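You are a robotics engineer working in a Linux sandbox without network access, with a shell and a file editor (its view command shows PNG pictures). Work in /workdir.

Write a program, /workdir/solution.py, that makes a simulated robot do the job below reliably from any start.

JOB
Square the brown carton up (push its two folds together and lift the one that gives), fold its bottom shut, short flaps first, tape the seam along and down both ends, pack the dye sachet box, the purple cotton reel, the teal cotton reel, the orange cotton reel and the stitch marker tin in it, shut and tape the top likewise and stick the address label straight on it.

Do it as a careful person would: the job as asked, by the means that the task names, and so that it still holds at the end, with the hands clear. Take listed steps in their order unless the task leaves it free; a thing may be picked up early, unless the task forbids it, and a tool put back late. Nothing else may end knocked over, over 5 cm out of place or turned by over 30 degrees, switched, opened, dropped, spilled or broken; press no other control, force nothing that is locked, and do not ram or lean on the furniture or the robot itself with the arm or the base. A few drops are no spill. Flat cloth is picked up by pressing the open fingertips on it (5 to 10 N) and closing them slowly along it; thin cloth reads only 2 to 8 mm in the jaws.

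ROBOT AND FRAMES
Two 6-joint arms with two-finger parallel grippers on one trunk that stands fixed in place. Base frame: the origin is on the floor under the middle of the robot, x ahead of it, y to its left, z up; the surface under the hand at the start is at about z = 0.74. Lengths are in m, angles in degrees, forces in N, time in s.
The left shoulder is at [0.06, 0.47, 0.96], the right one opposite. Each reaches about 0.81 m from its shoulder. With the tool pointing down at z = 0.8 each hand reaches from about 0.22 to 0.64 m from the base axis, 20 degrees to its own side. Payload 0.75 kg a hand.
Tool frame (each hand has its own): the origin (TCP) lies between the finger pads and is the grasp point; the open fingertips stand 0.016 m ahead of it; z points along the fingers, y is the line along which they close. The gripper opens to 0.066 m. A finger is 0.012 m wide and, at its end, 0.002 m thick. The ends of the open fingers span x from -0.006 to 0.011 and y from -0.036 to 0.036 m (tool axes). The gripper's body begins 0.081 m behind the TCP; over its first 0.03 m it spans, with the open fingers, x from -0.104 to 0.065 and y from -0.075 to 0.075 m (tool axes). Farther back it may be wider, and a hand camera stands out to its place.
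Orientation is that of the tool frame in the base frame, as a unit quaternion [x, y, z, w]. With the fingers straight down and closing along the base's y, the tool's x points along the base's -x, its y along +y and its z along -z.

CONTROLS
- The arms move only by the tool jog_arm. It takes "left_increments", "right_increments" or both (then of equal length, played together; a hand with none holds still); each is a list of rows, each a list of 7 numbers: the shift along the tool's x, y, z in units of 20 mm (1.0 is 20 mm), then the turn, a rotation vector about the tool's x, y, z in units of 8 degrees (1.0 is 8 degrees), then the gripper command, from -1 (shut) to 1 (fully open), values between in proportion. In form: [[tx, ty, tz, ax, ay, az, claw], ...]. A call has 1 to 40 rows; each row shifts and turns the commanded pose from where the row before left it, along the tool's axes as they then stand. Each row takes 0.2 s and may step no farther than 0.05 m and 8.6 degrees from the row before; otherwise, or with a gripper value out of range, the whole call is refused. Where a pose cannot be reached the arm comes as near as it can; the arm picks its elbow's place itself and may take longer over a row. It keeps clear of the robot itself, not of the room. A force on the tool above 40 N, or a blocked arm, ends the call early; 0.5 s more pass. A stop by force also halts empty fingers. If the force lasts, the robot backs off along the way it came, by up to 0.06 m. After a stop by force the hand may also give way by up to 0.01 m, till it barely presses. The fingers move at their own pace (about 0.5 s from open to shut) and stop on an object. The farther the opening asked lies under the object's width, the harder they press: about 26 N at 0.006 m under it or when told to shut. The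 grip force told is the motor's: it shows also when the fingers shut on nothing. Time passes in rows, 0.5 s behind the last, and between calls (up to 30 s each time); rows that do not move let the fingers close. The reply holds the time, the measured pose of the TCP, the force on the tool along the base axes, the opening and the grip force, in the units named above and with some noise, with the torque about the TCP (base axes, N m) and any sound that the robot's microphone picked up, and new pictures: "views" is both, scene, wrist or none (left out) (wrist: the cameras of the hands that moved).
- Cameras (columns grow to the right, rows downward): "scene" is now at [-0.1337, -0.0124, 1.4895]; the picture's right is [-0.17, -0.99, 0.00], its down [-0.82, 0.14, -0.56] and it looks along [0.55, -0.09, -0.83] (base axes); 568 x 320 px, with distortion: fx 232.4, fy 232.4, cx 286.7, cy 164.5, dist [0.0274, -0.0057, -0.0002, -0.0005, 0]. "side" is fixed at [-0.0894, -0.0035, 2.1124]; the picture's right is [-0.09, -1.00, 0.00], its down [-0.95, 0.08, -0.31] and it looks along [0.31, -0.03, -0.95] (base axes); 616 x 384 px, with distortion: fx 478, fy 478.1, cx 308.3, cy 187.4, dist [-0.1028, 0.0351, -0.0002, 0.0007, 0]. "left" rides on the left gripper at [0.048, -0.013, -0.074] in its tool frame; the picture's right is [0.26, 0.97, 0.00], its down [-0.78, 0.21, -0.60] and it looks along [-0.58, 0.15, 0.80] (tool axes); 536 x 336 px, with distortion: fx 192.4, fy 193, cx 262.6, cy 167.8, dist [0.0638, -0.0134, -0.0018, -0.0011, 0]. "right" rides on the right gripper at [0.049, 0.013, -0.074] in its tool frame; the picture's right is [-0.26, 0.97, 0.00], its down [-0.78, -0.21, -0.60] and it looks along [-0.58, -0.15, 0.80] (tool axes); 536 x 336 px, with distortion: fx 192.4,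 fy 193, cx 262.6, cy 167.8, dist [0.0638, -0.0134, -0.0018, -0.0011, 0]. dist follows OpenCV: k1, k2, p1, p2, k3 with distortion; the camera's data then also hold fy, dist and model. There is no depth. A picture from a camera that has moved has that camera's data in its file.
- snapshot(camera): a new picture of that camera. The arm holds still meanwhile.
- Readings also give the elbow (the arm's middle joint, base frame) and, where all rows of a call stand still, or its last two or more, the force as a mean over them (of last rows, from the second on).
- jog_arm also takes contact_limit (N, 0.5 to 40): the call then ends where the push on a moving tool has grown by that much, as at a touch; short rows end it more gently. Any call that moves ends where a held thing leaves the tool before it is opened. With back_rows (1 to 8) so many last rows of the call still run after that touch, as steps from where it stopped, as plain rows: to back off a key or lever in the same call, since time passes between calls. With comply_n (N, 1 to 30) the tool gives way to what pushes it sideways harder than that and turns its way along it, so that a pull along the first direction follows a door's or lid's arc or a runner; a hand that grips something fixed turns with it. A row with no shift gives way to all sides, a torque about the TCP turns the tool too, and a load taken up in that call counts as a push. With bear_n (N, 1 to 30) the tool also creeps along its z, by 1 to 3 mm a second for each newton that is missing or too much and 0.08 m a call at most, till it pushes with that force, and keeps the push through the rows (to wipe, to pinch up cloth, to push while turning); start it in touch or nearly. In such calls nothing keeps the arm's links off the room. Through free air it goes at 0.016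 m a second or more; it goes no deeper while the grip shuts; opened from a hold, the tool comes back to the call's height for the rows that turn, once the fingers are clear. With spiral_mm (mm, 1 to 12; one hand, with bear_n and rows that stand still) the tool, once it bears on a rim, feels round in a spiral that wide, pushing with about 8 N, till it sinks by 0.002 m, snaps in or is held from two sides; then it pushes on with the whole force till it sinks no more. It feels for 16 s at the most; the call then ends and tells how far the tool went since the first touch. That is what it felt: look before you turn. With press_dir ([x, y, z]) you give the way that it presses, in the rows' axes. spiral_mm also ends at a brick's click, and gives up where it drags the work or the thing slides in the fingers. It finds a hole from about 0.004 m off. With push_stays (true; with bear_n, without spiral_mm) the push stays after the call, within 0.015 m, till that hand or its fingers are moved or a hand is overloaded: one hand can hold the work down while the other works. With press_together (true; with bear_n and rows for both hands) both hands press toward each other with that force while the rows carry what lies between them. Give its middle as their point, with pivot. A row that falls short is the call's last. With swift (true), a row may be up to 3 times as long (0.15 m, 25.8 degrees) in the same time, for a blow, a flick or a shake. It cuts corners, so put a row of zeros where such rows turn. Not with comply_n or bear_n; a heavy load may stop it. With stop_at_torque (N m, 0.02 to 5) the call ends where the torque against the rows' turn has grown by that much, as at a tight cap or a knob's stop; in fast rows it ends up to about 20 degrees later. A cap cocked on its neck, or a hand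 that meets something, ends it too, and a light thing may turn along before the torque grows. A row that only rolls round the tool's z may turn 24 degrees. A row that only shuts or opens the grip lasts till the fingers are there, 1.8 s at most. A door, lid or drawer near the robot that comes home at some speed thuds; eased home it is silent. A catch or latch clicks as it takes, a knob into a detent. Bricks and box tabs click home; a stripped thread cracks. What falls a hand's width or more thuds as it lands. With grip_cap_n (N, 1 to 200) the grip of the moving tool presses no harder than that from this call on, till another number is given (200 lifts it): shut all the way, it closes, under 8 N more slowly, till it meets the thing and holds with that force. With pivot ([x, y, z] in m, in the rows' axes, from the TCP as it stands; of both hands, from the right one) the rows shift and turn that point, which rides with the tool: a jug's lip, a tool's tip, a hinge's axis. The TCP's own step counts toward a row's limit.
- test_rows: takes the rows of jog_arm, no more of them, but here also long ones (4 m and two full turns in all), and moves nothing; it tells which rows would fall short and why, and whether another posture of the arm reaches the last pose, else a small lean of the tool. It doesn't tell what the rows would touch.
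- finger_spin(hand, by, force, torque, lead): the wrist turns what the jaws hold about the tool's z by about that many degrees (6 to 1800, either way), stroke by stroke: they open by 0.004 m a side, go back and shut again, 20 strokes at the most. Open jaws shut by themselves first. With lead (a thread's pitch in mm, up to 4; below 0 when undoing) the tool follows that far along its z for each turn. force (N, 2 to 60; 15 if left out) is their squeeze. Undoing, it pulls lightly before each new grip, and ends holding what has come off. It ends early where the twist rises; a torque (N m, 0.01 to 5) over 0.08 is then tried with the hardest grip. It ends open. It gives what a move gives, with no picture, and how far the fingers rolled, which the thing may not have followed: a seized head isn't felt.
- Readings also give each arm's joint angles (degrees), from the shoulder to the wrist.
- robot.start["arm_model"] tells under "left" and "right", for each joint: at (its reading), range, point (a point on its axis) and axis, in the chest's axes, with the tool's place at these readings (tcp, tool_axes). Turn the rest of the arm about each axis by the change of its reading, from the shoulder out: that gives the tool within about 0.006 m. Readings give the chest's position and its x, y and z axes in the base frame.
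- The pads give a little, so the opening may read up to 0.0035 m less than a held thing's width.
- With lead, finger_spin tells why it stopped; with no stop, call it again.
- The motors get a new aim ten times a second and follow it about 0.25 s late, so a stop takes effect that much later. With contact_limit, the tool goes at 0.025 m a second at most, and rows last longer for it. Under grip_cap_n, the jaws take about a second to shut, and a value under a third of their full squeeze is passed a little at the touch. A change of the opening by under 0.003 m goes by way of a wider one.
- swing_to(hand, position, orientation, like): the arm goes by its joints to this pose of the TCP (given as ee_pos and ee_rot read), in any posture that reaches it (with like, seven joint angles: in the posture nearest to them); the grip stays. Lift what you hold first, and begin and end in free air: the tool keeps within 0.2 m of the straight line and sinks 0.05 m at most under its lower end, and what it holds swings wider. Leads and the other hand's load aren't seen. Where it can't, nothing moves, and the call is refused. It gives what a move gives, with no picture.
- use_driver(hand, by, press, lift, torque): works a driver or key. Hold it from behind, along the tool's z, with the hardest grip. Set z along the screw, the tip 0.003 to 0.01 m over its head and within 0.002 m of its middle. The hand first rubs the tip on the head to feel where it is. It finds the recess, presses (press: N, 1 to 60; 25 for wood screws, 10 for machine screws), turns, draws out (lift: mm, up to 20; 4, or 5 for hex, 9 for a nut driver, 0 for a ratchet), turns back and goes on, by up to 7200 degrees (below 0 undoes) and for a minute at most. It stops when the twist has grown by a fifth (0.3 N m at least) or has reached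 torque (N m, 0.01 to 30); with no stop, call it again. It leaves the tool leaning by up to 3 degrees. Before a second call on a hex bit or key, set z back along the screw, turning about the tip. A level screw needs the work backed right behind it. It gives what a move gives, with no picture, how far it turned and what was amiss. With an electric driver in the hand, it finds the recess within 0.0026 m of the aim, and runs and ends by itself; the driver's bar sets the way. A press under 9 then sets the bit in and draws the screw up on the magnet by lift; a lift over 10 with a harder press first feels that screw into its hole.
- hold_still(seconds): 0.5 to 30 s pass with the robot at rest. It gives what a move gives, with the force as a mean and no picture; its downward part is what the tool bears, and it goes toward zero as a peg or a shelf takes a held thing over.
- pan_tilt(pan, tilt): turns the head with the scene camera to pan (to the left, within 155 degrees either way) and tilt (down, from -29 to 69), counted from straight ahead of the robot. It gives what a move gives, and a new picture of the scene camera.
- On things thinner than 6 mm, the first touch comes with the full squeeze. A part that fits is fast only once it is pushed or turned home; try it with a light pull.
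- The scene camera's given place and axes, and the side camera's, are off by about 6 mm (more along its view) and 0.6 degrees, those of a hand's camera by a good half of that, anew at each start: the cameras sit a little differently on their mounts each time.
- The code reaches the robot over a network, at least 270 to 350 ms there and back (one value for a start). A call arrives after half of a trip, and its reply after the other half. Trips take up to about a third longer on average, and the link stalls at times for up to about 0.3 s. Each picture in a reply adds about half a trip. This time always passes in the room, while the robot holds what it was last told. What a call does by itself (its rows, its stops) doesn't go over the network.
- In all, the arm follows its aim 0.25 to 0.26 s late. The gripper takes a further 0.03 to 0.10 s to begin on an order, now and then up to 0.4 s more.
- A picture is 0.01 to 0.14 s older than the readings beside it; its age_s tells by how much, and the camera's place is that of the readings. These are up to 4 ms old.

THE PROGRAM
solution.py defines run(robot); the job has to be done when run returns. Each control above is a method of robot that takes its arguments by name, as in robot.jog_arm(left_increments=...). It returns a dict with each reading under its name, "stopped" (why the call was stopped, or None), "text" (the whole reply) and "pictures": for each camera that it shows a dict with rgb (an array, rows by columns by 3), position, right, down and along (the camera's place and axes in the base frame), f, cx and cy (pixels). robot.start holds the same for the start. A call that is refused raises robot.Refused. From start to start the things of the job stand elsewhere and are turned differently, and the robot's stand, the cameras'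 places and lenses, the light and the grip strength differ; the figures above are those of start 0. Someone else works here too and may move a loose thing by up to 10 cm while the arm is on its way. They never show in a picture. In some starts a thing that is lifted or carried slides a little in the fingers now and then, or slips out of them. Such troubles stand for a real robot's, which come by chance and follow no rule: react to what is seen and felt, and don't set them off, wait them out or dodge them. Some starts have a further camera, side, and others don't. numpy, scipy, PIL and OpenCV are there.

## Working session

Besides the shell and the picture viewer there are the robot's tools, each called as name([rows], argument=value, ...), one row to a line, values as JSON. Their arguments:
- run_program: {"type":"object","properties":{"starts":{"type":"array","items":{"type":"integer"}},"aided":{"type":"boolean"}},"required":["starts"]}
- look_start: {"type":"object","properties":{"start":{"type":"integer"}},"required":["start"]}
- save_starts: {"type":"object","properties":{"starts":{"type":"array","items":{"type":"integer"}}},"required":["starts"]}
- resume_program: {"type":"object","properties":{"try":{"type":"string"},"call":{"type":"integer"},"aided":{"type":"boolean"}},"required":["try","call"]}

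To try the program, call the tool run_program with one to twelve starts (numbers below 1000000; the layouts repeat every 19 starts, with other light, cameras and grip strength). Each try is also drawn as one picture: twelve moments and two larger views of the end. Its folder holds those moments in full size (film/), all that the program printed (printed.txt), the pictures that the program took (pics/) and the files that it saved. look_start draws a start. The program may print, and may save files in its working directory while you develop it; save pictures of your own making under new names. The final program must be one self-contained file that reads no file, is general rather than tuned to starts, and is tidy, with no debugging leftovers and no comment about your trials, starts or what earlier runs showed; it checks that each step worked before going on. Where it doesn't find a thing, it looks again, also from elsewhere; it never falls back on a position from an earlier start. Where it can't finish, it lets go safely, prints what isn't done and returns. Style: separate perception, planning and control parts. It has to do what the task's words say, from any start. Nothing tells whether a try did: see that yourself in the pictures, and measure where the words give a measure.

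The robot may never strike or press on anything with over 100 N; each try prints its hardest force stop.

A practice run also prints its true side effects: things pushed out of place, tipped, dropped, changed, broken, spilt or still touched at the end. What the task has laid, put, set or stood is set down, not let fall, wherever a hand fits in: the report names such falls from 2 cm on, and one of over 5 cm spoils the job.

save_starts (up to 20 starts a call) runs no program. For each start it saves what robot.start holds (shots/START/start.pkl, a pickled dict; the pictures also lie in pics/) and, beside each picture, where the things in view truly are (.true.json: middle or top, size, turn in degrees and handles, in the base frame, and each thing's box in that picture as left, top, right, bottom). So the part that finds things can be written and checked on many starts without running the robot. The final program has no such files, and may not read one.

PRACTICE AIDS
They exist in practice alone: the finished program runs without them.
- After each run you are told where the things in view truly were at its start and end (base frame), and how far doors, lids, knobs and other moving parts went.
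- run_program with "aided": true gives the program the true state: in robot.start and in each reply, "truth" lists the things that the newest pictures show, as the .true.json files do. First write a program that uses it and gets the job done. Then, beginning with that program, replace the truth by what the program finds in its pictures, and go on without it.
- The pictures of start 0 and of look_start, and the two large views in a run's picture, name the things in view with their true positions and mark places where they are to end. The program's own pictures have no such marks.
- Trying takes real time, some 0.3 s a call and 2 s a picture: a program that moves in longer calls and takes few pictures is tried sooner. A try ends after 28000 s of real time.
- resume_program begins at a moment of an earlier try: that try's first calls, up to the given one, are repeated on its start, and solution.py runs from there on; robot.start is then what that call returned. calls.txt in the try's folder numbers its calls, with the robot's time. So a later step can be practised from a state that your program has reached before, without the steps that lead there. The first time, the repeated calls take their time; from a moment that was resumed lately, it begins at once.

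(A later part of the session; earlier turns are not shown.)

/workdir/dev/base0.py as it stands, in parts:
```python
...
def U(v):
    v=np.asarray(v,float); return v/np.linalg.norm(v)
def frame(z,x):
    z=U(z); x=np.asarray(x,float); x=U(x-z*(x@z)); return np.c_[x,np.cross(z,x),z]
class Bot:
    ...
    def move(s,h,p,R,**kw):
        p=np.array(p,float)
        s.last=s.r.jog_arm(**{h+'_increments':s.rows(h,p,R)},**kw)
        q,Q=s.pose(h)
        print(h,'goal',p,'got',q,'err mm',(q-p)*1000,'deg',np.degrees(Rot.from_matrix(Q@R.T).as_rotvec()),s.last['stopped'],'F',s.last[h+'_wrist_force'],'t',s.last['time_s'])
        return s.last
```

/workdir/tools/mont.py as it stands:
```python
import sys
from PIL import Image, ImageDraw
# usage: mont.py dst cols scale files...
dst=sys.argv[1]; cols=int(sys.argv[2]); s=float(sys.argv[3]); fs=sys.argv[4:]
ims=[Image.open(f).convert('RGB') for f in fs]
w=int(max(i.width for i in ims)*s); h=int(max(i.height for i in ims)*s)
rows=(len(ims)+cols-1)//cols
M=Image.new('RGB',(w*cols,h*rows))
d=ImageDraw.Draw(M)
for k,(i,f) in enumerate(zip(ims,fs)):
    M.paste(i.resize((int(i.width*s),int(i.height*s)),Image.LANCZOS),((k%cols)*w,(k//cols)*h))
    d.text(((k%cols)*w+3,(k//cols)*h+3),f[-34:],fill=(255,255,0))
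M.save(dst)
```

```bash
cd /workdir; ls runs/002_start0 runs/002_start0/pics | grep -v json; cut -c1-260 runs/002_start0/printed.txt | head -120; head -30 runs/002_start0/calls.txt | cut -c1-200
```

```text
runs/002_start0:
calls.txt
film
film.png
pics
printed.txt
solution.py

runs/002_start0/pics:
000_left.png
000_right.png
000_scene.png
000_side.png
006_right.png
007_right.png
008_right.png
009_right.png
012_right.png
012_scene.png
013_right.png
014_right.png
015_right.png
017_right.png
021_right.png
022_left.png
024_left.png
026_left.png
028_scene.png
029_side.png
dict_keys(['stopped', 'text', 'time_s', 'left_ee_pos', 'left_ee_rot', 'left_wrist_force', 'left_wrist_torque', 'left_opening', 'left_grasp_force', 'left_joint angles', 'left_elbow', 'right_ee_pos', 'right_ee_rot', 'right_wrist_force', 'right_wrist_torque', 'ri
right goal [ 0.33 -0.2   1.  ] got [ 0.3311 -0.1992  0.9967] err mm [ 1.1  0.8 -3.3] deg [-0.6875  0.5729 -0.1146] None F [8.6, 8.5, 2.5] t 1.3
time_s: 1.3
left_ee_pos: [0.3275, 0.1321, 1.0163]
left_ee_rot: [0.002, 1.0, 0.005, -0.005]
left_wrist_force: [1.6, -2.2, 3.2]
left_wrist_torque: [0.25, 0.15, 0.01]
left_opening: 0.066
left_grasp_force: 0.1
left_joint angles: [51.6, 14.8, 0.0, 78.8, 0.0, 87.2, 51.4]
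left_elbow: [0.143, 0.3651, 1.235]
right_ee_pos: [0.3311, -0.1992, 0.9967]
right_ee_rot: [0.001, 1.0, -0.006, -0.005]
right_wrist_force: [8.6, 8.5, 2.5]
right_wrist_torque: [-0.24, 0.14, -0.01]
right_opening: 0.066
right_grasp_force: 0.0
right_joint angles: [45.0, 6.2, 0.0, 94.5, 0.0, 80.3, 45.1]
right_elbow: [0.125, -0.4049, 1.252]
right joints allow a turn about the tool's z of: [130.0, -220.0]
chest position: [-0.0, -0.0, 0.96]
chest axes: [[1.0, 0.0, 0.0], [0.0, 1.0, 0.0], [0.0, 0.0, 1.0]]
head pan, tilt: [-9.6, 56.0]
[ 0.3308 -0.1995  0.9962] 2.6
[ 0.3307 -0.1996  0.9962] 3.9
[ 0.3306 -0.1997  0.9963] 5.1
right goal [ 0.4  -0.2   0.95] got [ 0.3987 -0.199   0.9602] err mm [-1.3  1.  10.2] deg [ 1.1968 -0.5492  0.523 ] None F [0.2, 0.7, 4.1] t 6.6
time_s: 6.6
left_ee_pos: [0.3275, 0.1321, 1.0161]
left_ee_rot: [0.002, 1.0, 0.005, -0.004]
left_wrist_force: [1.4, -1.0, 1.9]
left_wrist_torque: [0.19, 0.05, -0.02]
left_opening: 0.066
left_grasp_force: 0.1
left_joint angles: [51.6, 14.8, 0.0, 78.8, 0.0, 87.2, 51.4]
left_elbow: [0.143, 0.3651, 1.235]
right_ee_pos: [0.3987, -0.199, 0.9602]
right_ee_rot: [-0.003, 0.989, 0.011, 0.15]
right_wrist_force: [0.2, 0.7, 4.1]
right_wrist_torque: [-0.1, 0.18, -0.04]
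right_opening: 0.066
right_grasp_force: 0.2
right_joint angles: [43.6, 8.3, 0.0, 100.6, -12.8, 58.2, 48.9]
right_elbow: [0.1339, -0.3989, 1.2479]
right joints allow a turn about the tool's z of: [120.0, -220.0]
chest position: [-0.0, -0.0, 0.96]
chest axes: [[1.0, 0.0, 0.0], [0.0, 1.0, 0.0], [0.0, 0.0, 1.0]]
head pan, tilt: [-9.6, 56.0]
[{'name': 'brown carton', 'centre': [0.423, -0.14, 0.742], 'size': [0.22, 0.101, 0.004], 'yaw': -93.0, 'tilt': 0, 'foot_top_z': [0.74, 0.743]}, {'name': 'dye sachet box', 'centre': [0.375, 0.277, 0.755], 'size': [0.075, 0.04, 0.03], 'yaw': 152.0, 'tilt': 0, 'f
right goal [ 0.45 -0.2   0.93] got [ 0.4489 -0.2018  0.9264] err mm [-1.1 -1.8 -3.6] deg [-0.3144  0.3268 -0.6629] None F [-4.0, -5.1, 1.2] t 8.1
right goal [ 0.47 -0.28  1.  ] got [ 0.4722 -0.2777  0.9929] err mm [ 2.2  2.3 -7.1] deg [-0.1842  0.5506 -0.1782] None F [9.0, 6.0, 1.1] t 9.9
right goal [ 0.47 -0.15  1.  ] got [ 0.4667 -0.1538  1.0053] err mm [-3.3 -3.8  5.3] deg [ 0.2305 -0.8991  0.7938] None F [-7.3, -8.5, -2.5] t 12.0
right goal [ 0.4 -0.3  1. ] got [ 0.4044 -0.2957  0.996 ] err mm [ 4.4  4.3 -4. ] deg [-0.3438  0.     -0.3438] None F [10.3, 4.1, 0.3] t 14.2
right goal [ 0.42 -0.6   0.95] got [ 0.4122 -0.5978  0.9504] err mm [-7.8  2.2  0.4] deg [ 1.1459  0.4583 -0.1146] None F [-8.1, 3.6, -0.3] t 17.3
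[{'name': 'brown carton', 'centre': [0.423, -0.14, 0.742], 'size': [0.22, 0.101, 0.004], 'yaw': -93.0, 'tilt': 0, 'foot_top_z': [0.74, 0.743]}, {'name': 'dye sachet box', 'centre': [0.375, 0.277, 0.755], 'size': [0.075, 0.04, 0.03], 'yaw': 152.0, 'tilt': 0, 'f
right goal [ 0.47 -0.6   0.88] got [ 0.4705 -0.601   0.8804] err mm [ 0.5 -1.   0.4] deg [ 0.3438  0.3438 -0.2292] None F [-8.5, 1.9, 1.7] t 19.3
[{'name': 'brown carton', 'centre': [0.423, -0.14, 0.742], 'size': [0.22, 0.101, 0.004], 'yaw': -93.0, 'tilt': 0, 'foot_top_z': [0.74, 0.743]}, {'name': 'dye sachet box', 'centre': [0.375, 0.277, 0.755], 'size': [0.075, 0.04, 0.03], 'yaw': 152.0, 'tilt': 0, 'f
right goal [ 0.35 -0.62  0.86] got [ 0.355  -0.6209  0.8553] err mm [ 5.  -0.9 -4.7] deg [ 0.1146 -0.1146  0.1146] None F [9.0, -5.0, -2.6] t 21.4
[{'name': 'brown carton', 'centre': [0.423, -0.14, 0.742], 'size': [0.22, 0.101, 0.004], 'yaw': -93.0, 'tilt': 0, 'foot_top_z': [0.74, 0.743]}, {'name': 'dye sachet box', 'centre': [0.375, 0.277, 0.755], 'size': [0.075, 0.04, 0.03], 'yaw': 152.0, 'tilt': 0, 'f
right goal [ 0.42 -0.48  0.84] got [ 0.4163 -0.4817  0.8441] err mm [-3.7 -1.7  4.1] deg [-0.5052 -0.7283  0.0887] None F [-7.6, -1.9, 1.7] t 24.8
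[{'name': 'brown carton', 'centre': [0.423, -0.14, 0.742], 'size': [0.22, 0.101, 0.004], 'yaw': -93.0, 'tilt': 0, 'foot_top_z': [0.74, 0.743]}, {'name': 'dye sachet box', 'centre': [0.375, 0.277, 0.755], 'size': [0.075, 0.04, 0.03], 'yaw': 152.0, 'tilt': 0, 'f
right goal [ 0.5  -0.5   0.82] got [ 0.4999 -0.4978  0.819 ] err mm [-0.1  2.2 -1. ] deg [0.0954 0.2277 0.1831] None F [-9.7, -1.8, 1.8] t 26.5
[{'name': 'brown carton', 'centre': [0.423, -0.14, 0.742], 'size': [0.22, 0.101, 0.004], 'yaw': -93.0, 'tilt': 0, 'foot_top_z': [0.74, 0.743]}, {'name': 'dye sachet box', 'centre': [0.375, 0.277, 0.755], 'size': [0.075, 0.04, 0.03], 'yaw': 152.0, 'tilt': 0, 'f
right goal [ 0.5  -0.5   0.95] got [ 0.4994 -0.5009  0.9382] err mm [ -0.6  -0.9 -11.8] deg [-0.7504  1.228   0.1226] None F [1.0, -0.1, -5.5] t 28.5
right goal [ 0.45 -0.7   0.95] got [ 0.4496 -0.6991  0.9569] err mm [-0.4  0.9  6.9] deg [ 0.5729 -1.4896 -0.8021] None F [-9.5, 5.9, -2.0] t 31.8
right goal [ 0.45 -0.75  0.82] got [ 0.4528 -0.7484  0.8207] err mm [2.8 1.6 0.7] deg [0.5052 0.3384 0.3296] None F [-10.9, 10.2, 0.5] t 35.1
[{'name': 'brown carton', 'centre': [0.423, -0.14, 0.742], 'size': [0.22, 0.101, 0.004], 'yaw': -93.0, 'tilt': 0, 'foot_top_z': [0.74, 0.743]}, {'name': 'dye sachet box', 'centre': [0.375, 0.277, 0.755], 'size': [0.075, 0.04, 0.03], 'yaw': 152.0, 'tilt': 0, 'f
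left goal [0.4  0.15 0.88] got [0.4002 0.1497 0.8859] err mm [ 0.2 -0.3  5.9] deg [-0.3438 -0.3438  0.3438] None F [1.8, -1.3, 3.5] t 37.3
[{'name': 'brown carton', 'centre': [0.423, -0.14, 0.742], 'size': [0.22, 0.101, 0.004], 'yaw': -93.0, 'tilt': 0, 'foot_top_z': [0.74, 0.743]}, {'name': 'dye sachet box', 'centre': [0.375, 0.277, 0.755], 'size': [0.075, 0.04, 0.03], 'yaw': 152.0, 'tilt': 0, 'f
left goal [0.37 0.16 0.82] got [0.3721 0.1608 0.82  ] err mm [2.1 0.8 0. ] deg [-0.1437  0.0789  0.0748] None F [0.6, -1.0, 4.5] t 39.5
left goal [0.37 0.16 0.9 ] got [0.3672 0.164  0.8863] err mm [ -2.8   4.  -13.7] deg [ 1.409   0.9129 -0.2768] None F [1.5, -0.7, -5.6] t 41.1
left goal [0.45 0.27 0.86] got [0.4489 0.2641 0.8701] err mm [-1.1 -5.9 10.1] deg [-1.1607 -0.3619  0.199 ] None F [-7.2, 1.4, 1.0] t 44.4
time_s: 46.3
left_ee_pos: [0.449, 0.264, 0.8702]
left_ee_rot: [0.672, 0.672, -0.217, 0.222]
left_wrist_force: [-6.8, 1.4, 1.6]
left_wrist_torque: [0.05, -0.18, 0.18]
left_opening: 0.066
left_grasp_force: 0.1
left_joint angles: [12.8, 21.0, 0.0, 107.6, 46.5, 52.4, -107.0]
left_elbow: [0.219, 0.4342, 1.2191]
right_ee_pos: [0.4535, -0.7491, 0.821]
right_ee_rot: [0.689, -0.686, -0.168, -0.163]
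right_wrist_force: [-5.9, 6.0, 0.1]
right_wrist_torque: [-0.13, -0.09, -0.08]
right_opening: 0.066
right_grasp_force: 0.0
right_joint angles: [-43.1, 48.5, 0.0, 64.1, 19.1, 87.1, -137.7]
right_elbow: [0.253, -0.6511, 1.114]
chest position: [-0.0, -0.0, 0.96]
chest axes: [[1.0, 0.0, 0.0], [0.0, 1.0, 0.0], [0.0, 0.0, 1.0]]
head pan, tilt: [-34.9, 45.0]
[{'name': 'dye sachet box', 'centre': [0.375, 0.277, 0.755], 'size': [0.075, 0.04, 0.03], 'yaw': 152.0, 'tilt': 0, 'foot_top_z': [0.74, 0.77]}, {'name': 'brown carton inside', 'top': [0.378, -0.138, 0.818], 'size': [0.208, 0.138], 'yaw': -93.0}, {'name': 'purp
taken
[{'name': 'dye sachet box', 'centre': [0.375, 0.277, 0.755], 'size': [0.075, 0.04, 0.03], 'yaw': 152.0, 'tilt': 0, 'foot_top_z': [0.74, 0.77]}, {'name': 'brown carton inside', 'top': [0.378, -0.138, 0.818], 'size': [0.208, 0.138], 'yaw': -93.0}, {'name': 'purp
{'stopped': None, 'text': 'left hand would fall short: row 2 (row 2: joint 1 at its end (1 is at the shoulder); short by 0.031 m and 0.0 degrees; no clear posture reaches the last pose from here; it does with the tool turned by [0.0, 12.0, -9.0] degrees about 
1 1.3 s jog_arm
2 2.6 s jog_arm
3 3.9 s jog_arm
4 5.1 s jog_arm
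5 6.6 s jog_arm
6 8.1 s jog_arm
7 9.9 s jog_arm
8 12.0 s jog_arm
9 14.2 s jog_arm
10 17.3 s jog_arm
11 19.3 s jog_arm
12 21.4 s jog_arm
13 24.8 s jog_arm
14 26.5 s jog_arm
15 28.5 s jog_arm
16 31.8 s jog_arm
17 35.1 s jog_arm
18 37.3 s jog_arm
19 39.5 s jog_arm
20 41.1 s jog_arm
21 44.4 s jog_arm
22 46.3 s pan_tilt
23 46.8 s snapshot
24 47.3 s test_rows
```

```bash
cd /workdir; P=runs/002_start0/pics; python3 - <<'E'
from PIL import Image
import glob
for n in ['006','007','008','009']:
    Image.open(f'/workdir/runs/002_start0/pics/{n}_right.png').rotate(180).save(f'/workdir/view/r{n}.png')
E
python3 tools/mont.py view/a.png 2 1.8 view/r006.png view/r007.png view/r008.png view/r009.png
python3 tools/mont.py view/b.png 2 1.6 $P/012_right.png $P/013_right.png $P/014_right.png $P/015_right.png $P/017_right.png $P/021_right.png
python3 tools/mont.py view/c.png 2 1.6 $P/022_left.png $P/024_left.png $P/026_left.png $P/028_scene.png
```

```text
(no output)
```

View /workdir/view/a.png

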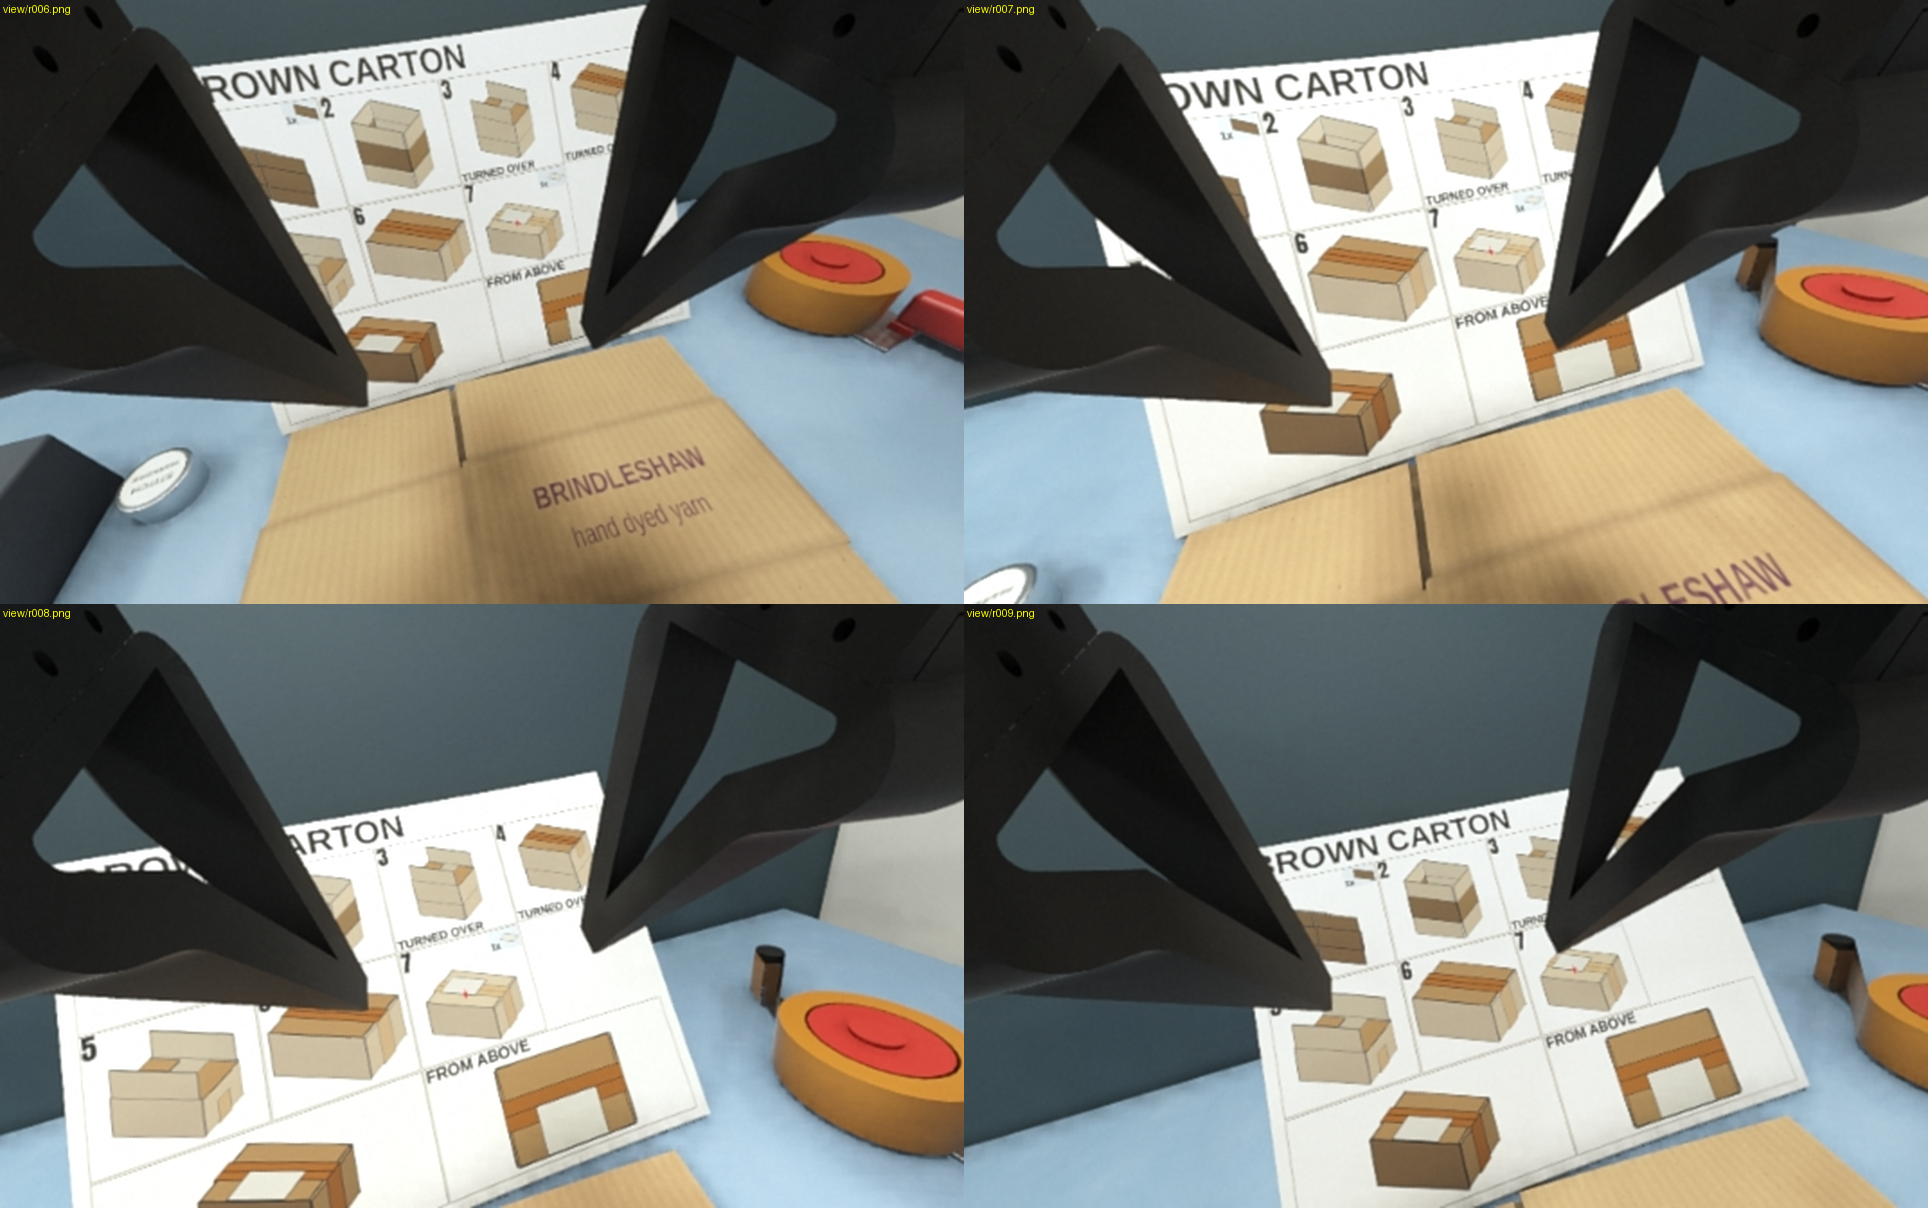

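View /workdir/view/b.png

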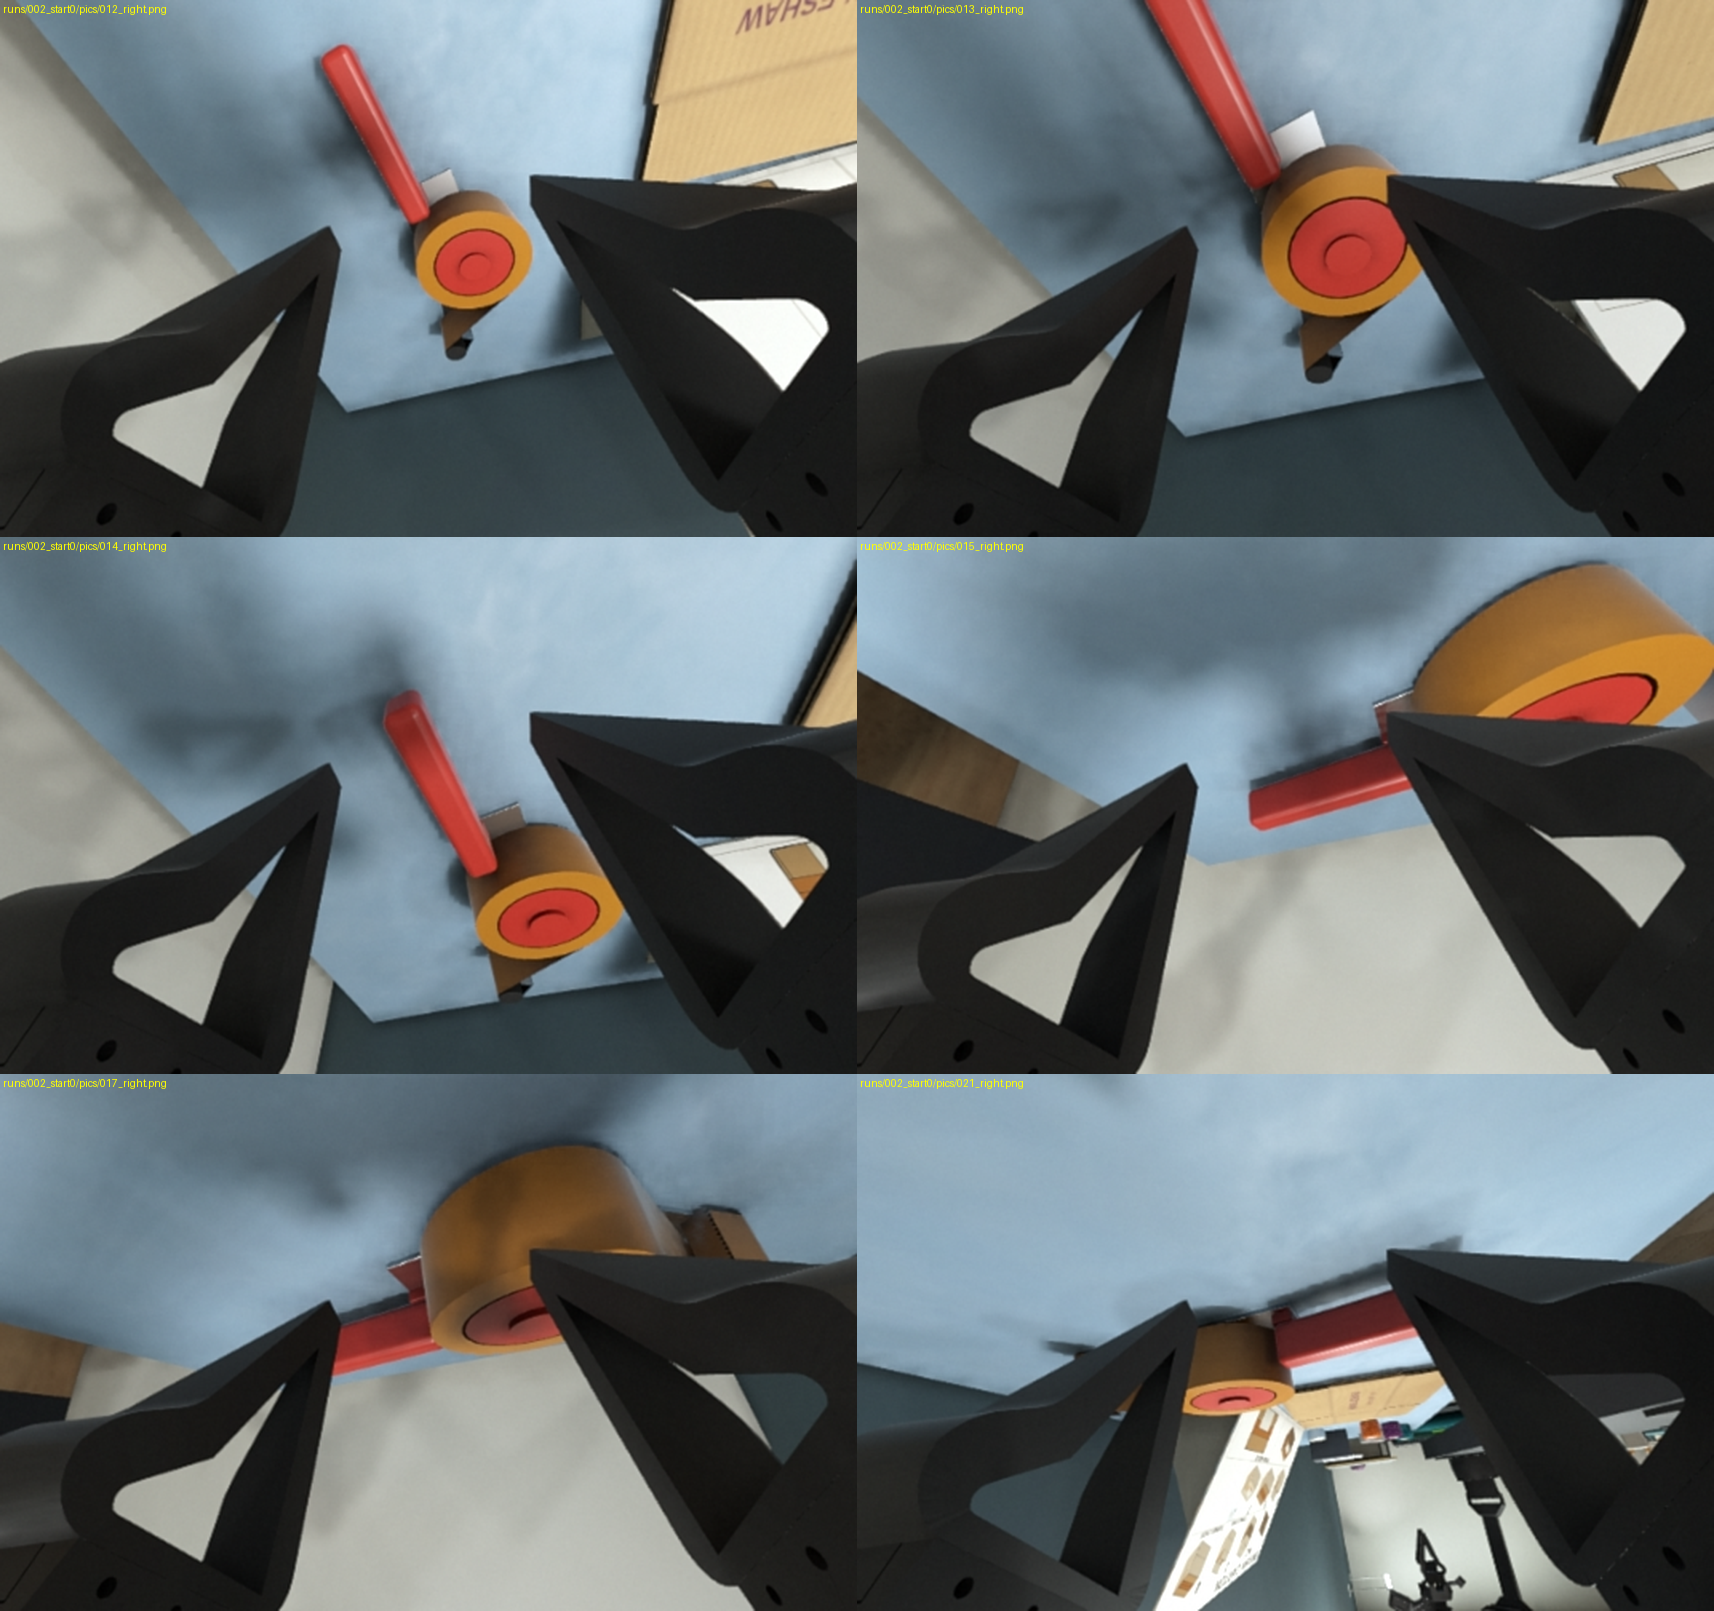

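View /workdir/view/c.png

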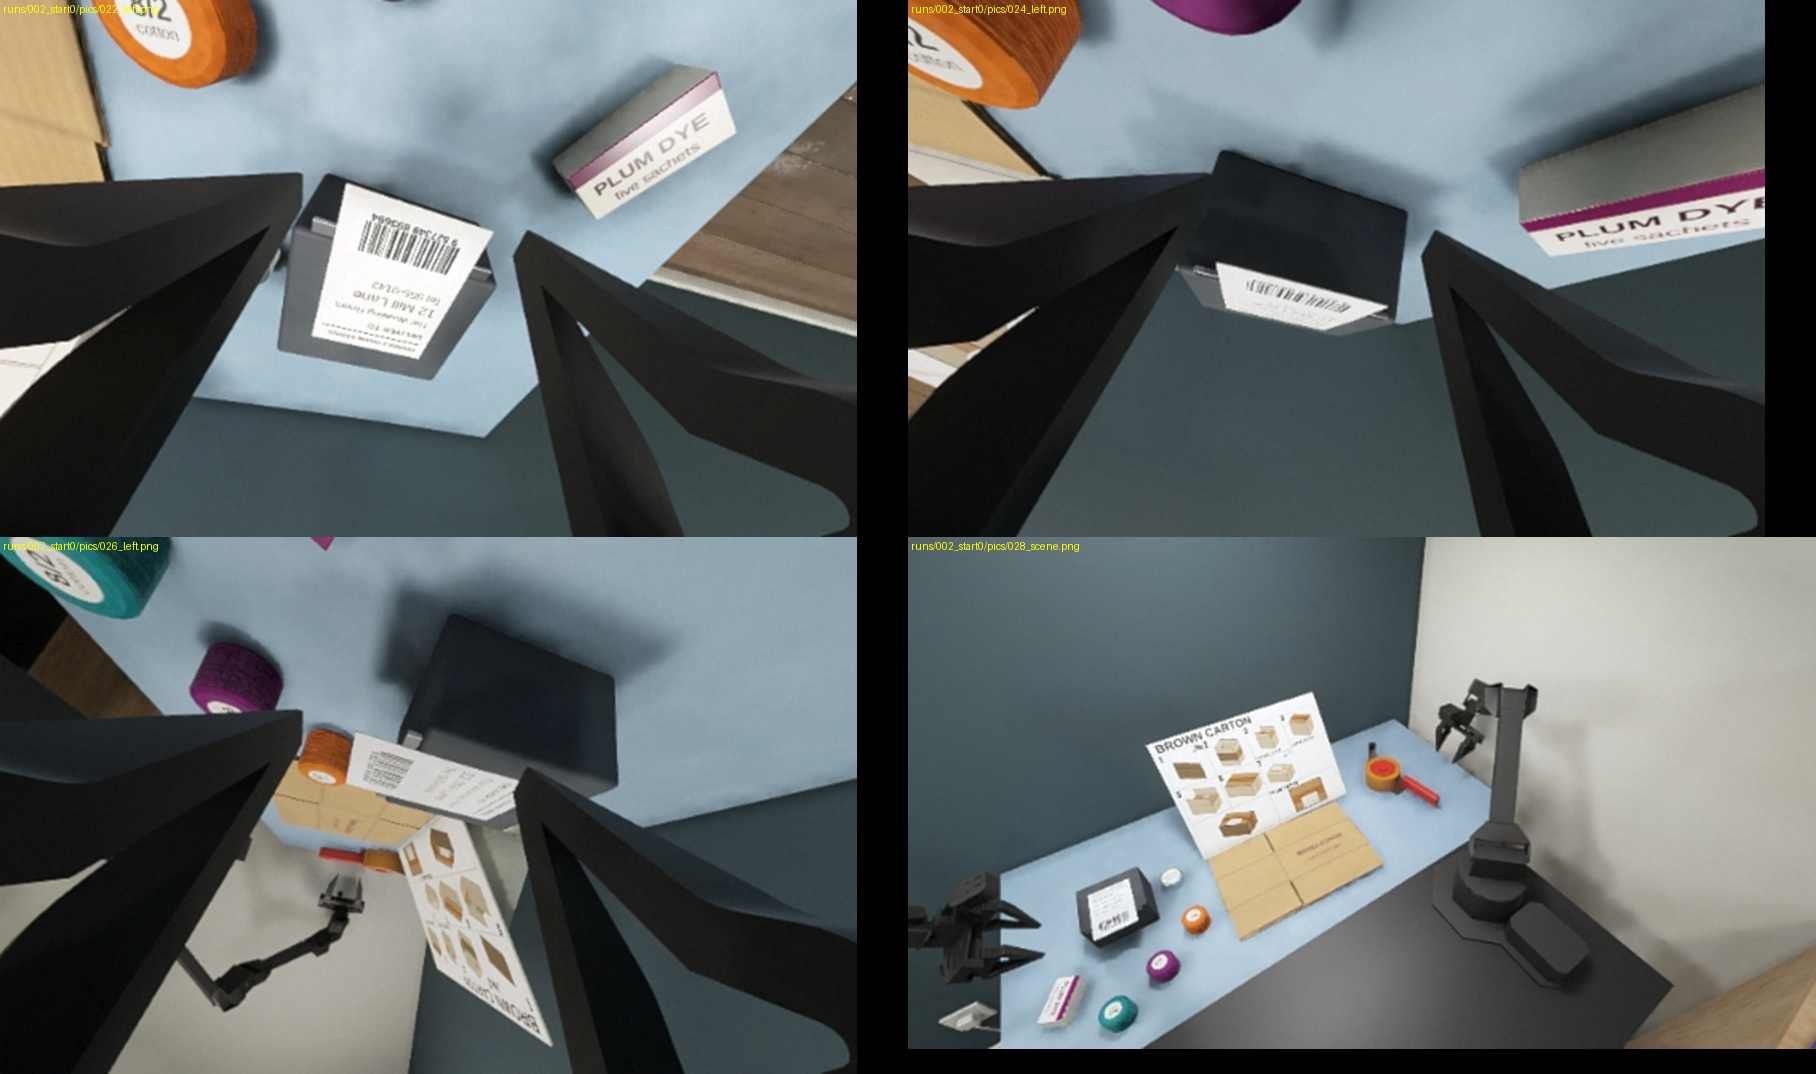

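View /workdir/runs/002_start0/film.png

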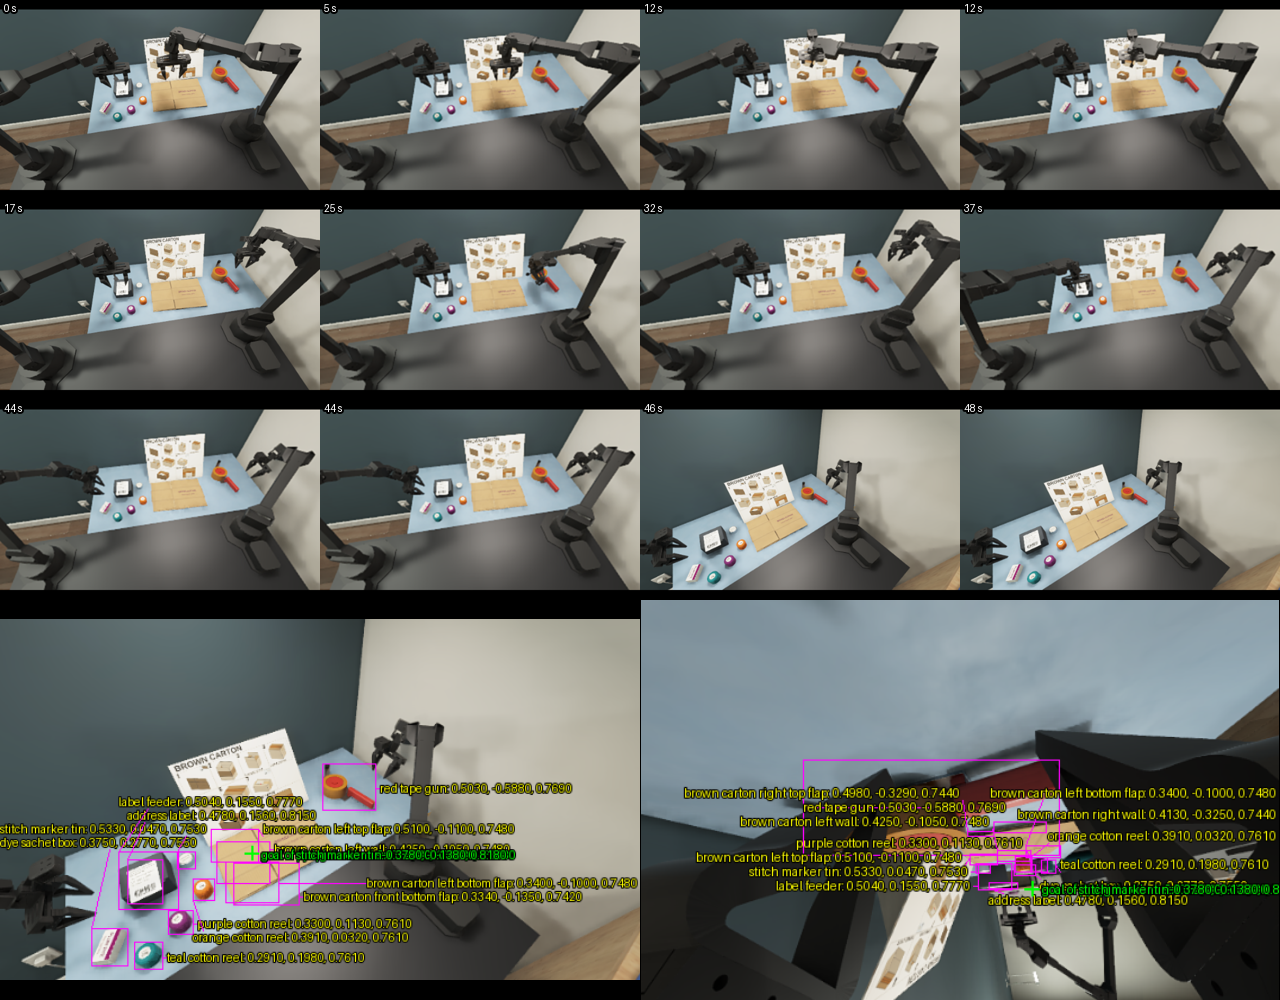

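```bash
cd /workdir; ls runs/002_start0/film; python3 -c "
from PIL import Image; import glob
for f in sorted(glob.glob('runs/002_start0/film/*.png'))[:20]: print(f,Image.open(f).size)"; tail -1 runs/002_start0/printed.txt | cut -c1-600; head -1 runs/002_start0/printed.txt
cat dev/base0.py > solution.py; cat >> solution.py <<'E'
def run(robot):
    b=Bot(robot)
    D=frame([0,0,-1],[-1,0,0])
    def look(h,cam,tgt,up):
        # put the camera at cam, looking at tgt (a point above the fingers in the picture)
        sg=-1 if h=='left' else 1
        cp=np.array([0.0485,0.013*sg,-0.074])
        al=U([-0.33,-0.1*sg,0.94])
        Rt=frame(al,[1,0,0]); Rw=frame(np.array(tgt)-np.array(cam),up)
        R=Rw@Rt.T
        return b.move(h,np.array(cam)-R@cp,R,views='wrist')
    b.move('right',[0.40,-0.4,1.0],D)
    b.move('right',[0.52,-0.57,0.95],D)
    tip=[0.645,-0.585,0.77]
    look('right',[0.62,-0.585,0.95],tip,[-1,0,0])
    look('right',[0.64,-0.585,0.925],tip,[-1,0,0])
    look('right',[0.66,-0.585,0.925],[0.63,-0.585,0.77],[-1,0,0])
    look('right',[0.62,-0.55,0.93],tip,[0,1,0])
    look('right',[0.62,-0.48,0.89],tip,[0,1,0])
    look('right',[0.62,-0.585,0.97],tip,[-1,0,0])
    look('right',[0.62,-0.62,0.94],tip,[0,-1,0])
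    look('right',[0.62,-0.70,0.87],tip,[0,-1,0])
    look('right',[0.62,-0.73,0.83],tip,[0,-1,0])
    look('right',[0.55,-0.73,0.86],[0.52,-0.6,0.77],[0,-1,0])
    look('right',[0.48,-0.73,0.84],[0.48,-0.6,0.77],[0,-1,0])
    look('right',[0.48,-0.62,0.98],[0.5,-0.6,0.77],[0,-1,0])
    look('right',[0.48,-0.60,1.05],[0.5,-0.6,0.77],[-1,0,0])
E
```

```text
00_0s.png
01_5s.png
02_12s.png
03_12s.png
04_17s.png
05_25s.png
06_32s.png
07_37s.png
08_44s.png
09_44s.png
10_46s.png
11_48s.png
runs/002_start0/film/00_0s.png (640, 400)
runs/002_start0/film/01_5s.png (640, 400)
runs/002_start0/film/02_12s.png (640, 400)
runs/002_start0/film/03_12s.png (640, 400)
runs/002_start0/film/04_17s.png (640, 400)
runs/002_start0/film/05_25s.png (640, 400)
runs/002_start0/film/06_32s.png (640, 400)
runs/002_start0/film/07_37s.png (640, 400)
runs/002_start0/film/08_44s.png (640, 400)
runs/002_start0/film/09_44s.png (640, 400)
runs/002_start0/film/10_46s.png (640, 400)
runs/002_start0/film/11_48s.png (640, 400)
{'stopped': None, 'text': 'left hand would fall short: row 2 (row 2: joint 1 at its end (1 is at the shoulder); short by 0.031 m and 0.0 degrees; no clear posture reaches the last pose from here; it does with the tool turned by [0.0, 12.0, -9.0] degrees about the base axes)', 'left hand would fall short': 'row 2 (row 2: joint 1 at its end (1 is at the shoulder); short by 0.031 m and 0.0 degrees; no clear posture reaches the last pose from here; it does with the tool turned by [0.0, 12.0, -9.0] degrees about the base axes)', 'truth': [{'name': 'dye sachet box', 'centre': [0.375, 0.277, 0.755], 
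dict_keys(['stopped', 'text', 'time_s', 'left_ee_pos', 'left_ee_rot', 'left_wrist_force', 'left_wrist_torque', 'left_opening', 'left_grasp_force', 'left_joint angles', 'left_elbow', 'right_ee_pos', 'right_ee_rot', 'right_wrist_force', 'right_wrist_torque', 'right_opening', 'right_grasp_force', 'right_joint angles', 'right_elbow', 'chest position', 'chest axes', 'head pan, tilt', 'truth', 'pictures', 'arm_model'])
```

run_program(starts=[0], aided=true)

```text
start 0: the program ran to its end; ended at 36 s after 15 calls; force stops 0; side effects: none; picture: runs/003_start0/film.png
truly, at the start (base frame, m): brown carton middle [0.423, -0.14, 0.742], turned -93.0 degrees; dye sachet box middle [0.375, 0.277, 0.755], turned 152.0 degrees; brown carton inside top [0.378, -0.138, 0.818], turned -93.0 degrees; purple cotton reel middle [0.33, 0.113, 0.761], turned -58.0 degrees; teal cotton reel middle [0.291, 0.198, 0.761], turned 88.0 degrees; orange cotton reel middle [0.391, 0.032, 0.761], turned 100.0 degrees; stitch marker tin middle [0.533, 0.047, 0.753], turned 99.0 degrees; address label middle [0.478, 0.156, 0.815], turned -92.0 degrees; brown carton left bottom flap middle [0.34, -0.1, 0.748], turned to 0.0 degrees (shut 90.0, open 0.0); brown carton front bottom flap middle [0.334, -0.135, 0.742], turned to 0.0 degrees (shut 90.0, open 0.0); brown carton left wall middle [0.425, -0.105, 0.748], turned to 2.0 degrees (shut 90.0, open 0.0); label feeder middle [0.504, 0.155, 0.777], turned -92.0 degrees; brown carton back bottom flap middle [0.326, -0.285, 0.751], turned to 0.0 degrees (shut 90.0, open 0.0); brown carton back wall middle [0.415, -0.29, 0.751], turned to 178.0 degrees (shut 90.0, open 0.0); brown carton left top flap middle [0.51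, -0.11, 0.748], turned to 0.0 degrees (shut 90.0, open 0.0); brown carton front top flap middle [0.512, -0.145, 0.742], turned to 0.0 degrees (shut 90.0, open 0.0)
truly, at the end (base frame, m): brown carton middle [0.423, -0.14, 0.742], turned -93.0 degrees; dye sachet box middle [0.375, 0.277, 0.755], turned 152.0 degrees; brown carton inside top [0.378, -0.138, 0.818], turned -93.0 degrees; purple cotton reel middle [0.33, 0.113, 0.761], turned -58.0 degrees; teal cotton reel middle [0.291, 0.198, 0.761], turned 88.0 degrees; orange cotton reel middle [0.391, 0.032, 0.761], turned 100.0 degrees; stitch marker tin middle [0.533, 0.047, 0.753], turned 99.0 degrees; address label middle [0.478, 0.156, 0.815], turned -92.0 degrees; red tape gun middle [0.503, -0.586, 0.769], turned 9.0 degrees; label feeder middle [0.504, 0.155, 0.777], turned -92.0 degrees; brown carton left bottom flap middle [0.34, -0.1, 0.748], turned to 0.0 degrees (shut 90.0, open 0.0); brown carton right top flap middle [0.498, -0.329, 0.744], turned to -0.0 degrees (shut 90.0, open 0.0); brown carton left wall middle [0.425, -0.105, 0.748], turned to 2.0 degrees (shut 90.0, open 0.0); brown carton right wall middle [0.413, -0.325, 0.744], turned to 2.0 degrees (shut 90.0, open 0.0); brown carton front bottom flap middle [0.334, -0.135, 0.742], turned to 0.0 degrees (shut 90.0, open 0.0); brown carton back top flap middle [0.503, -0.295, 0.751], turned to 0.0 degrees (shut 90.0, open 0.0)
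truly, parts that move: brown carton left bottom flap turns from 90 (shut) to 0 (open) degrees: 0 at the start, 0 to 0 on the way, 0 at the end; brown carton front bottom flap turns from 90 (shut) to 0 (open) degrees: 0 at the start, 0 to 0 on the way, 0 at the end; brown carton left wall turns from 90 (shut) to 0 (open) degrees: 2 at the start, 2 to 2 on the way, 2 at the end; brown carton back bottom flap turns from 90 (shut) to 0 (open) degrees: 0 at the start, 0 to 0 on the way, 0 at the end; brown carton back wall turns from 90 (shut) to 0 (open) degrees: 178 at the start, 178 to 178 on the way, 178 at the end; brown carton left top flap turns from 90 (shut) to 0 (open) degrees: 0 at the start, 0 to 0 on the way, 0 at the end; brown carton front top flap turns from 90 (shut) to 0 (open) degrees: 0 at the start, 0 to 0 on the way, 0 at the end; brown carton back top flap turns from 90 (shut) to 0 (open) degrees: 0 at the start, 0 to 0 on the way, 0 at the end
right goal [ 0.4 -0.4  1. ] got [ 0.4002 -0.3985  0.9985] err mm [ 0.2  1.5 -1.5] deg [ 0.3438  0.3438 -0.1146] None F [7.3, 1.6, 3.3] t 2.7
right goal [ 0.52 -0.57  0.95] got [ 0.517  -0.5678  0.9494] err mm [-3.   2.2 -0.6] deg [0.8021 0.     0.    ] None F [-11.0, 2.6, -2.4] t 5.2
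right goal [ 0.6528 -0.5901  0.867 ] got [ 0.6093 -0.5835  0.8918] err mm [-43.5186   6.5989  24.8313] deg [-1.9055 -3.6496  0.3679] None F [-15.7, 2.9, -0.5] t 7.2
right goal [ 0.6639 -0.5901  0.839 ] got [ 0.6102 -0.5836  0.8933] err mm [-53.6703   6.4989  54.3317] deg [-1.8669 -9.6005  0.5878] None F [-7.1, 2.6, 0.5] t 8.5
right goal [ 0.6642 -0.5901  0.8358] got [ 0.6102 -0.5836  0.8933] err mm [-54.0143   6.4989  57.4823] deg [ -1.8009 -22.5151   0.7906] None F [-6.0, 1.3, 1.5] t 9.7
right goal [ 0.6274 -0.5889  0.8498] got [ 0.6239 -0.5899  0.8346] err mm [ -3.4656  -0.9644 -15.2313] deg [ 0.7531  1.4492 -0.0675] None F [18.1, -4.9, -4.3] t 13.2
right goal [ 0.6256 -0.5525  0.8379] got [ 0.6281 -0.5502  0.8408] err mm [2.4511 2.2526 2.9148] deg [-0.2784 -0.2994 -0.0691] None F [14.0, -1.0, -3.6] t 15.1
right goal [ 0.6517 -0.5901  0.8865] got [ 0.644  -0.5799  0.8829] err mm [-7.6821 10.1989 -3.6285] deg [ -5.3192 -10.9014 -25.2466] None F [-8.2, 1.7, 0.3] t 18.2
right goal [ 0.6368 -0.582   0.8608] got [ 0.6349 -0.5826  0.8472] err mm [ -1.9009  -0.5759 -13.5989] deg [ 0.7946  1.1988 -0.4728] None F [15.1, -1.9, -3.4] t 22.2
right goal [ 0.6352 -0.6213  0.8303] got [ 0.6387 -0.6245  0.8655] err mm [ 3.517  -3.1762 35.2088] deg [-1.7834 -3.5215  0.0252] None F [-29.6, 13.0, 8.3] t 24.3
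right goal [ 0.631  -0.6422  0.817 ] got [ 0.6418 -0.6243  0.8805] err mm [10.8438 17.9092 63.5378] deg [-18.6605   3.4256  -6.0688] None F [-30.6, 12.6, 12.4] t 25.5
right goal [ 0.5441 -0.6475  0.826 ] got [ 0.6315 -0.6219  0.8751] err mm [87.4494 25.5909 49.0722] deg [ -6.7334 -34.0797   0.9923] None F [-31.4, 14.1, 12.0] t 26.8
right goal [ 0.4851 -0.6436  0.8174] got [ 0.4752 -0.6385  0.7817] err mm [ -9.8989   5.1173 -35.7327] deg [ 1.9197  3.7956 -0.6389] None F [9.6, -5.6, -7.8] t 29.1
right goal [ 0.4931 -0.5908  0.8965] got [ 0.4912 -0.5905  0.898 ] err mm [-1.8758  0.3214  1.5158] deg [-0.2024  0.4134  0.5289] None F [13.0, -1.7, -1.9] t 31.8
right goal [ 0.5072 -0.6051  0.965 ] got [ 0.5053 -0.6052  0.9736] err mm [-1.9117 -0.1011  8.634 ] deg [-0.737  -1.006   0.1586] None F [-15.2, 4.1, -3.4] t 35.2
```

```bash
cd /workdir; P=runs/003_start0/pics; ls $P/*right.png; python3 tools/mont.py view/a.png 3 1.2 $(ls $P/*right.png | tail -n +2 | head -12)
```

```text
runs/003_start0/pics/000_right.png
runs/003_start0/pics/004_right.png
runs/003_start0/pics/005_right.png
runs/003_start0/pics/006_right.png
runs/003_start0/pics/007_right.png
runs/003_start0/pics/009_right.png
runs/003_start0/pics/010_right.png
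runs/003_start0/pics/012_right.png
runs/003_start0/pics/013_right.png
runs/003_start0/pics/015_right.png
runs/003_start0/pics/016_right.png
runs/003_start0/pics/017_right.png
runs/003_start0/pics/018_right.png
runs/003_start0/pics/020_right.png
```

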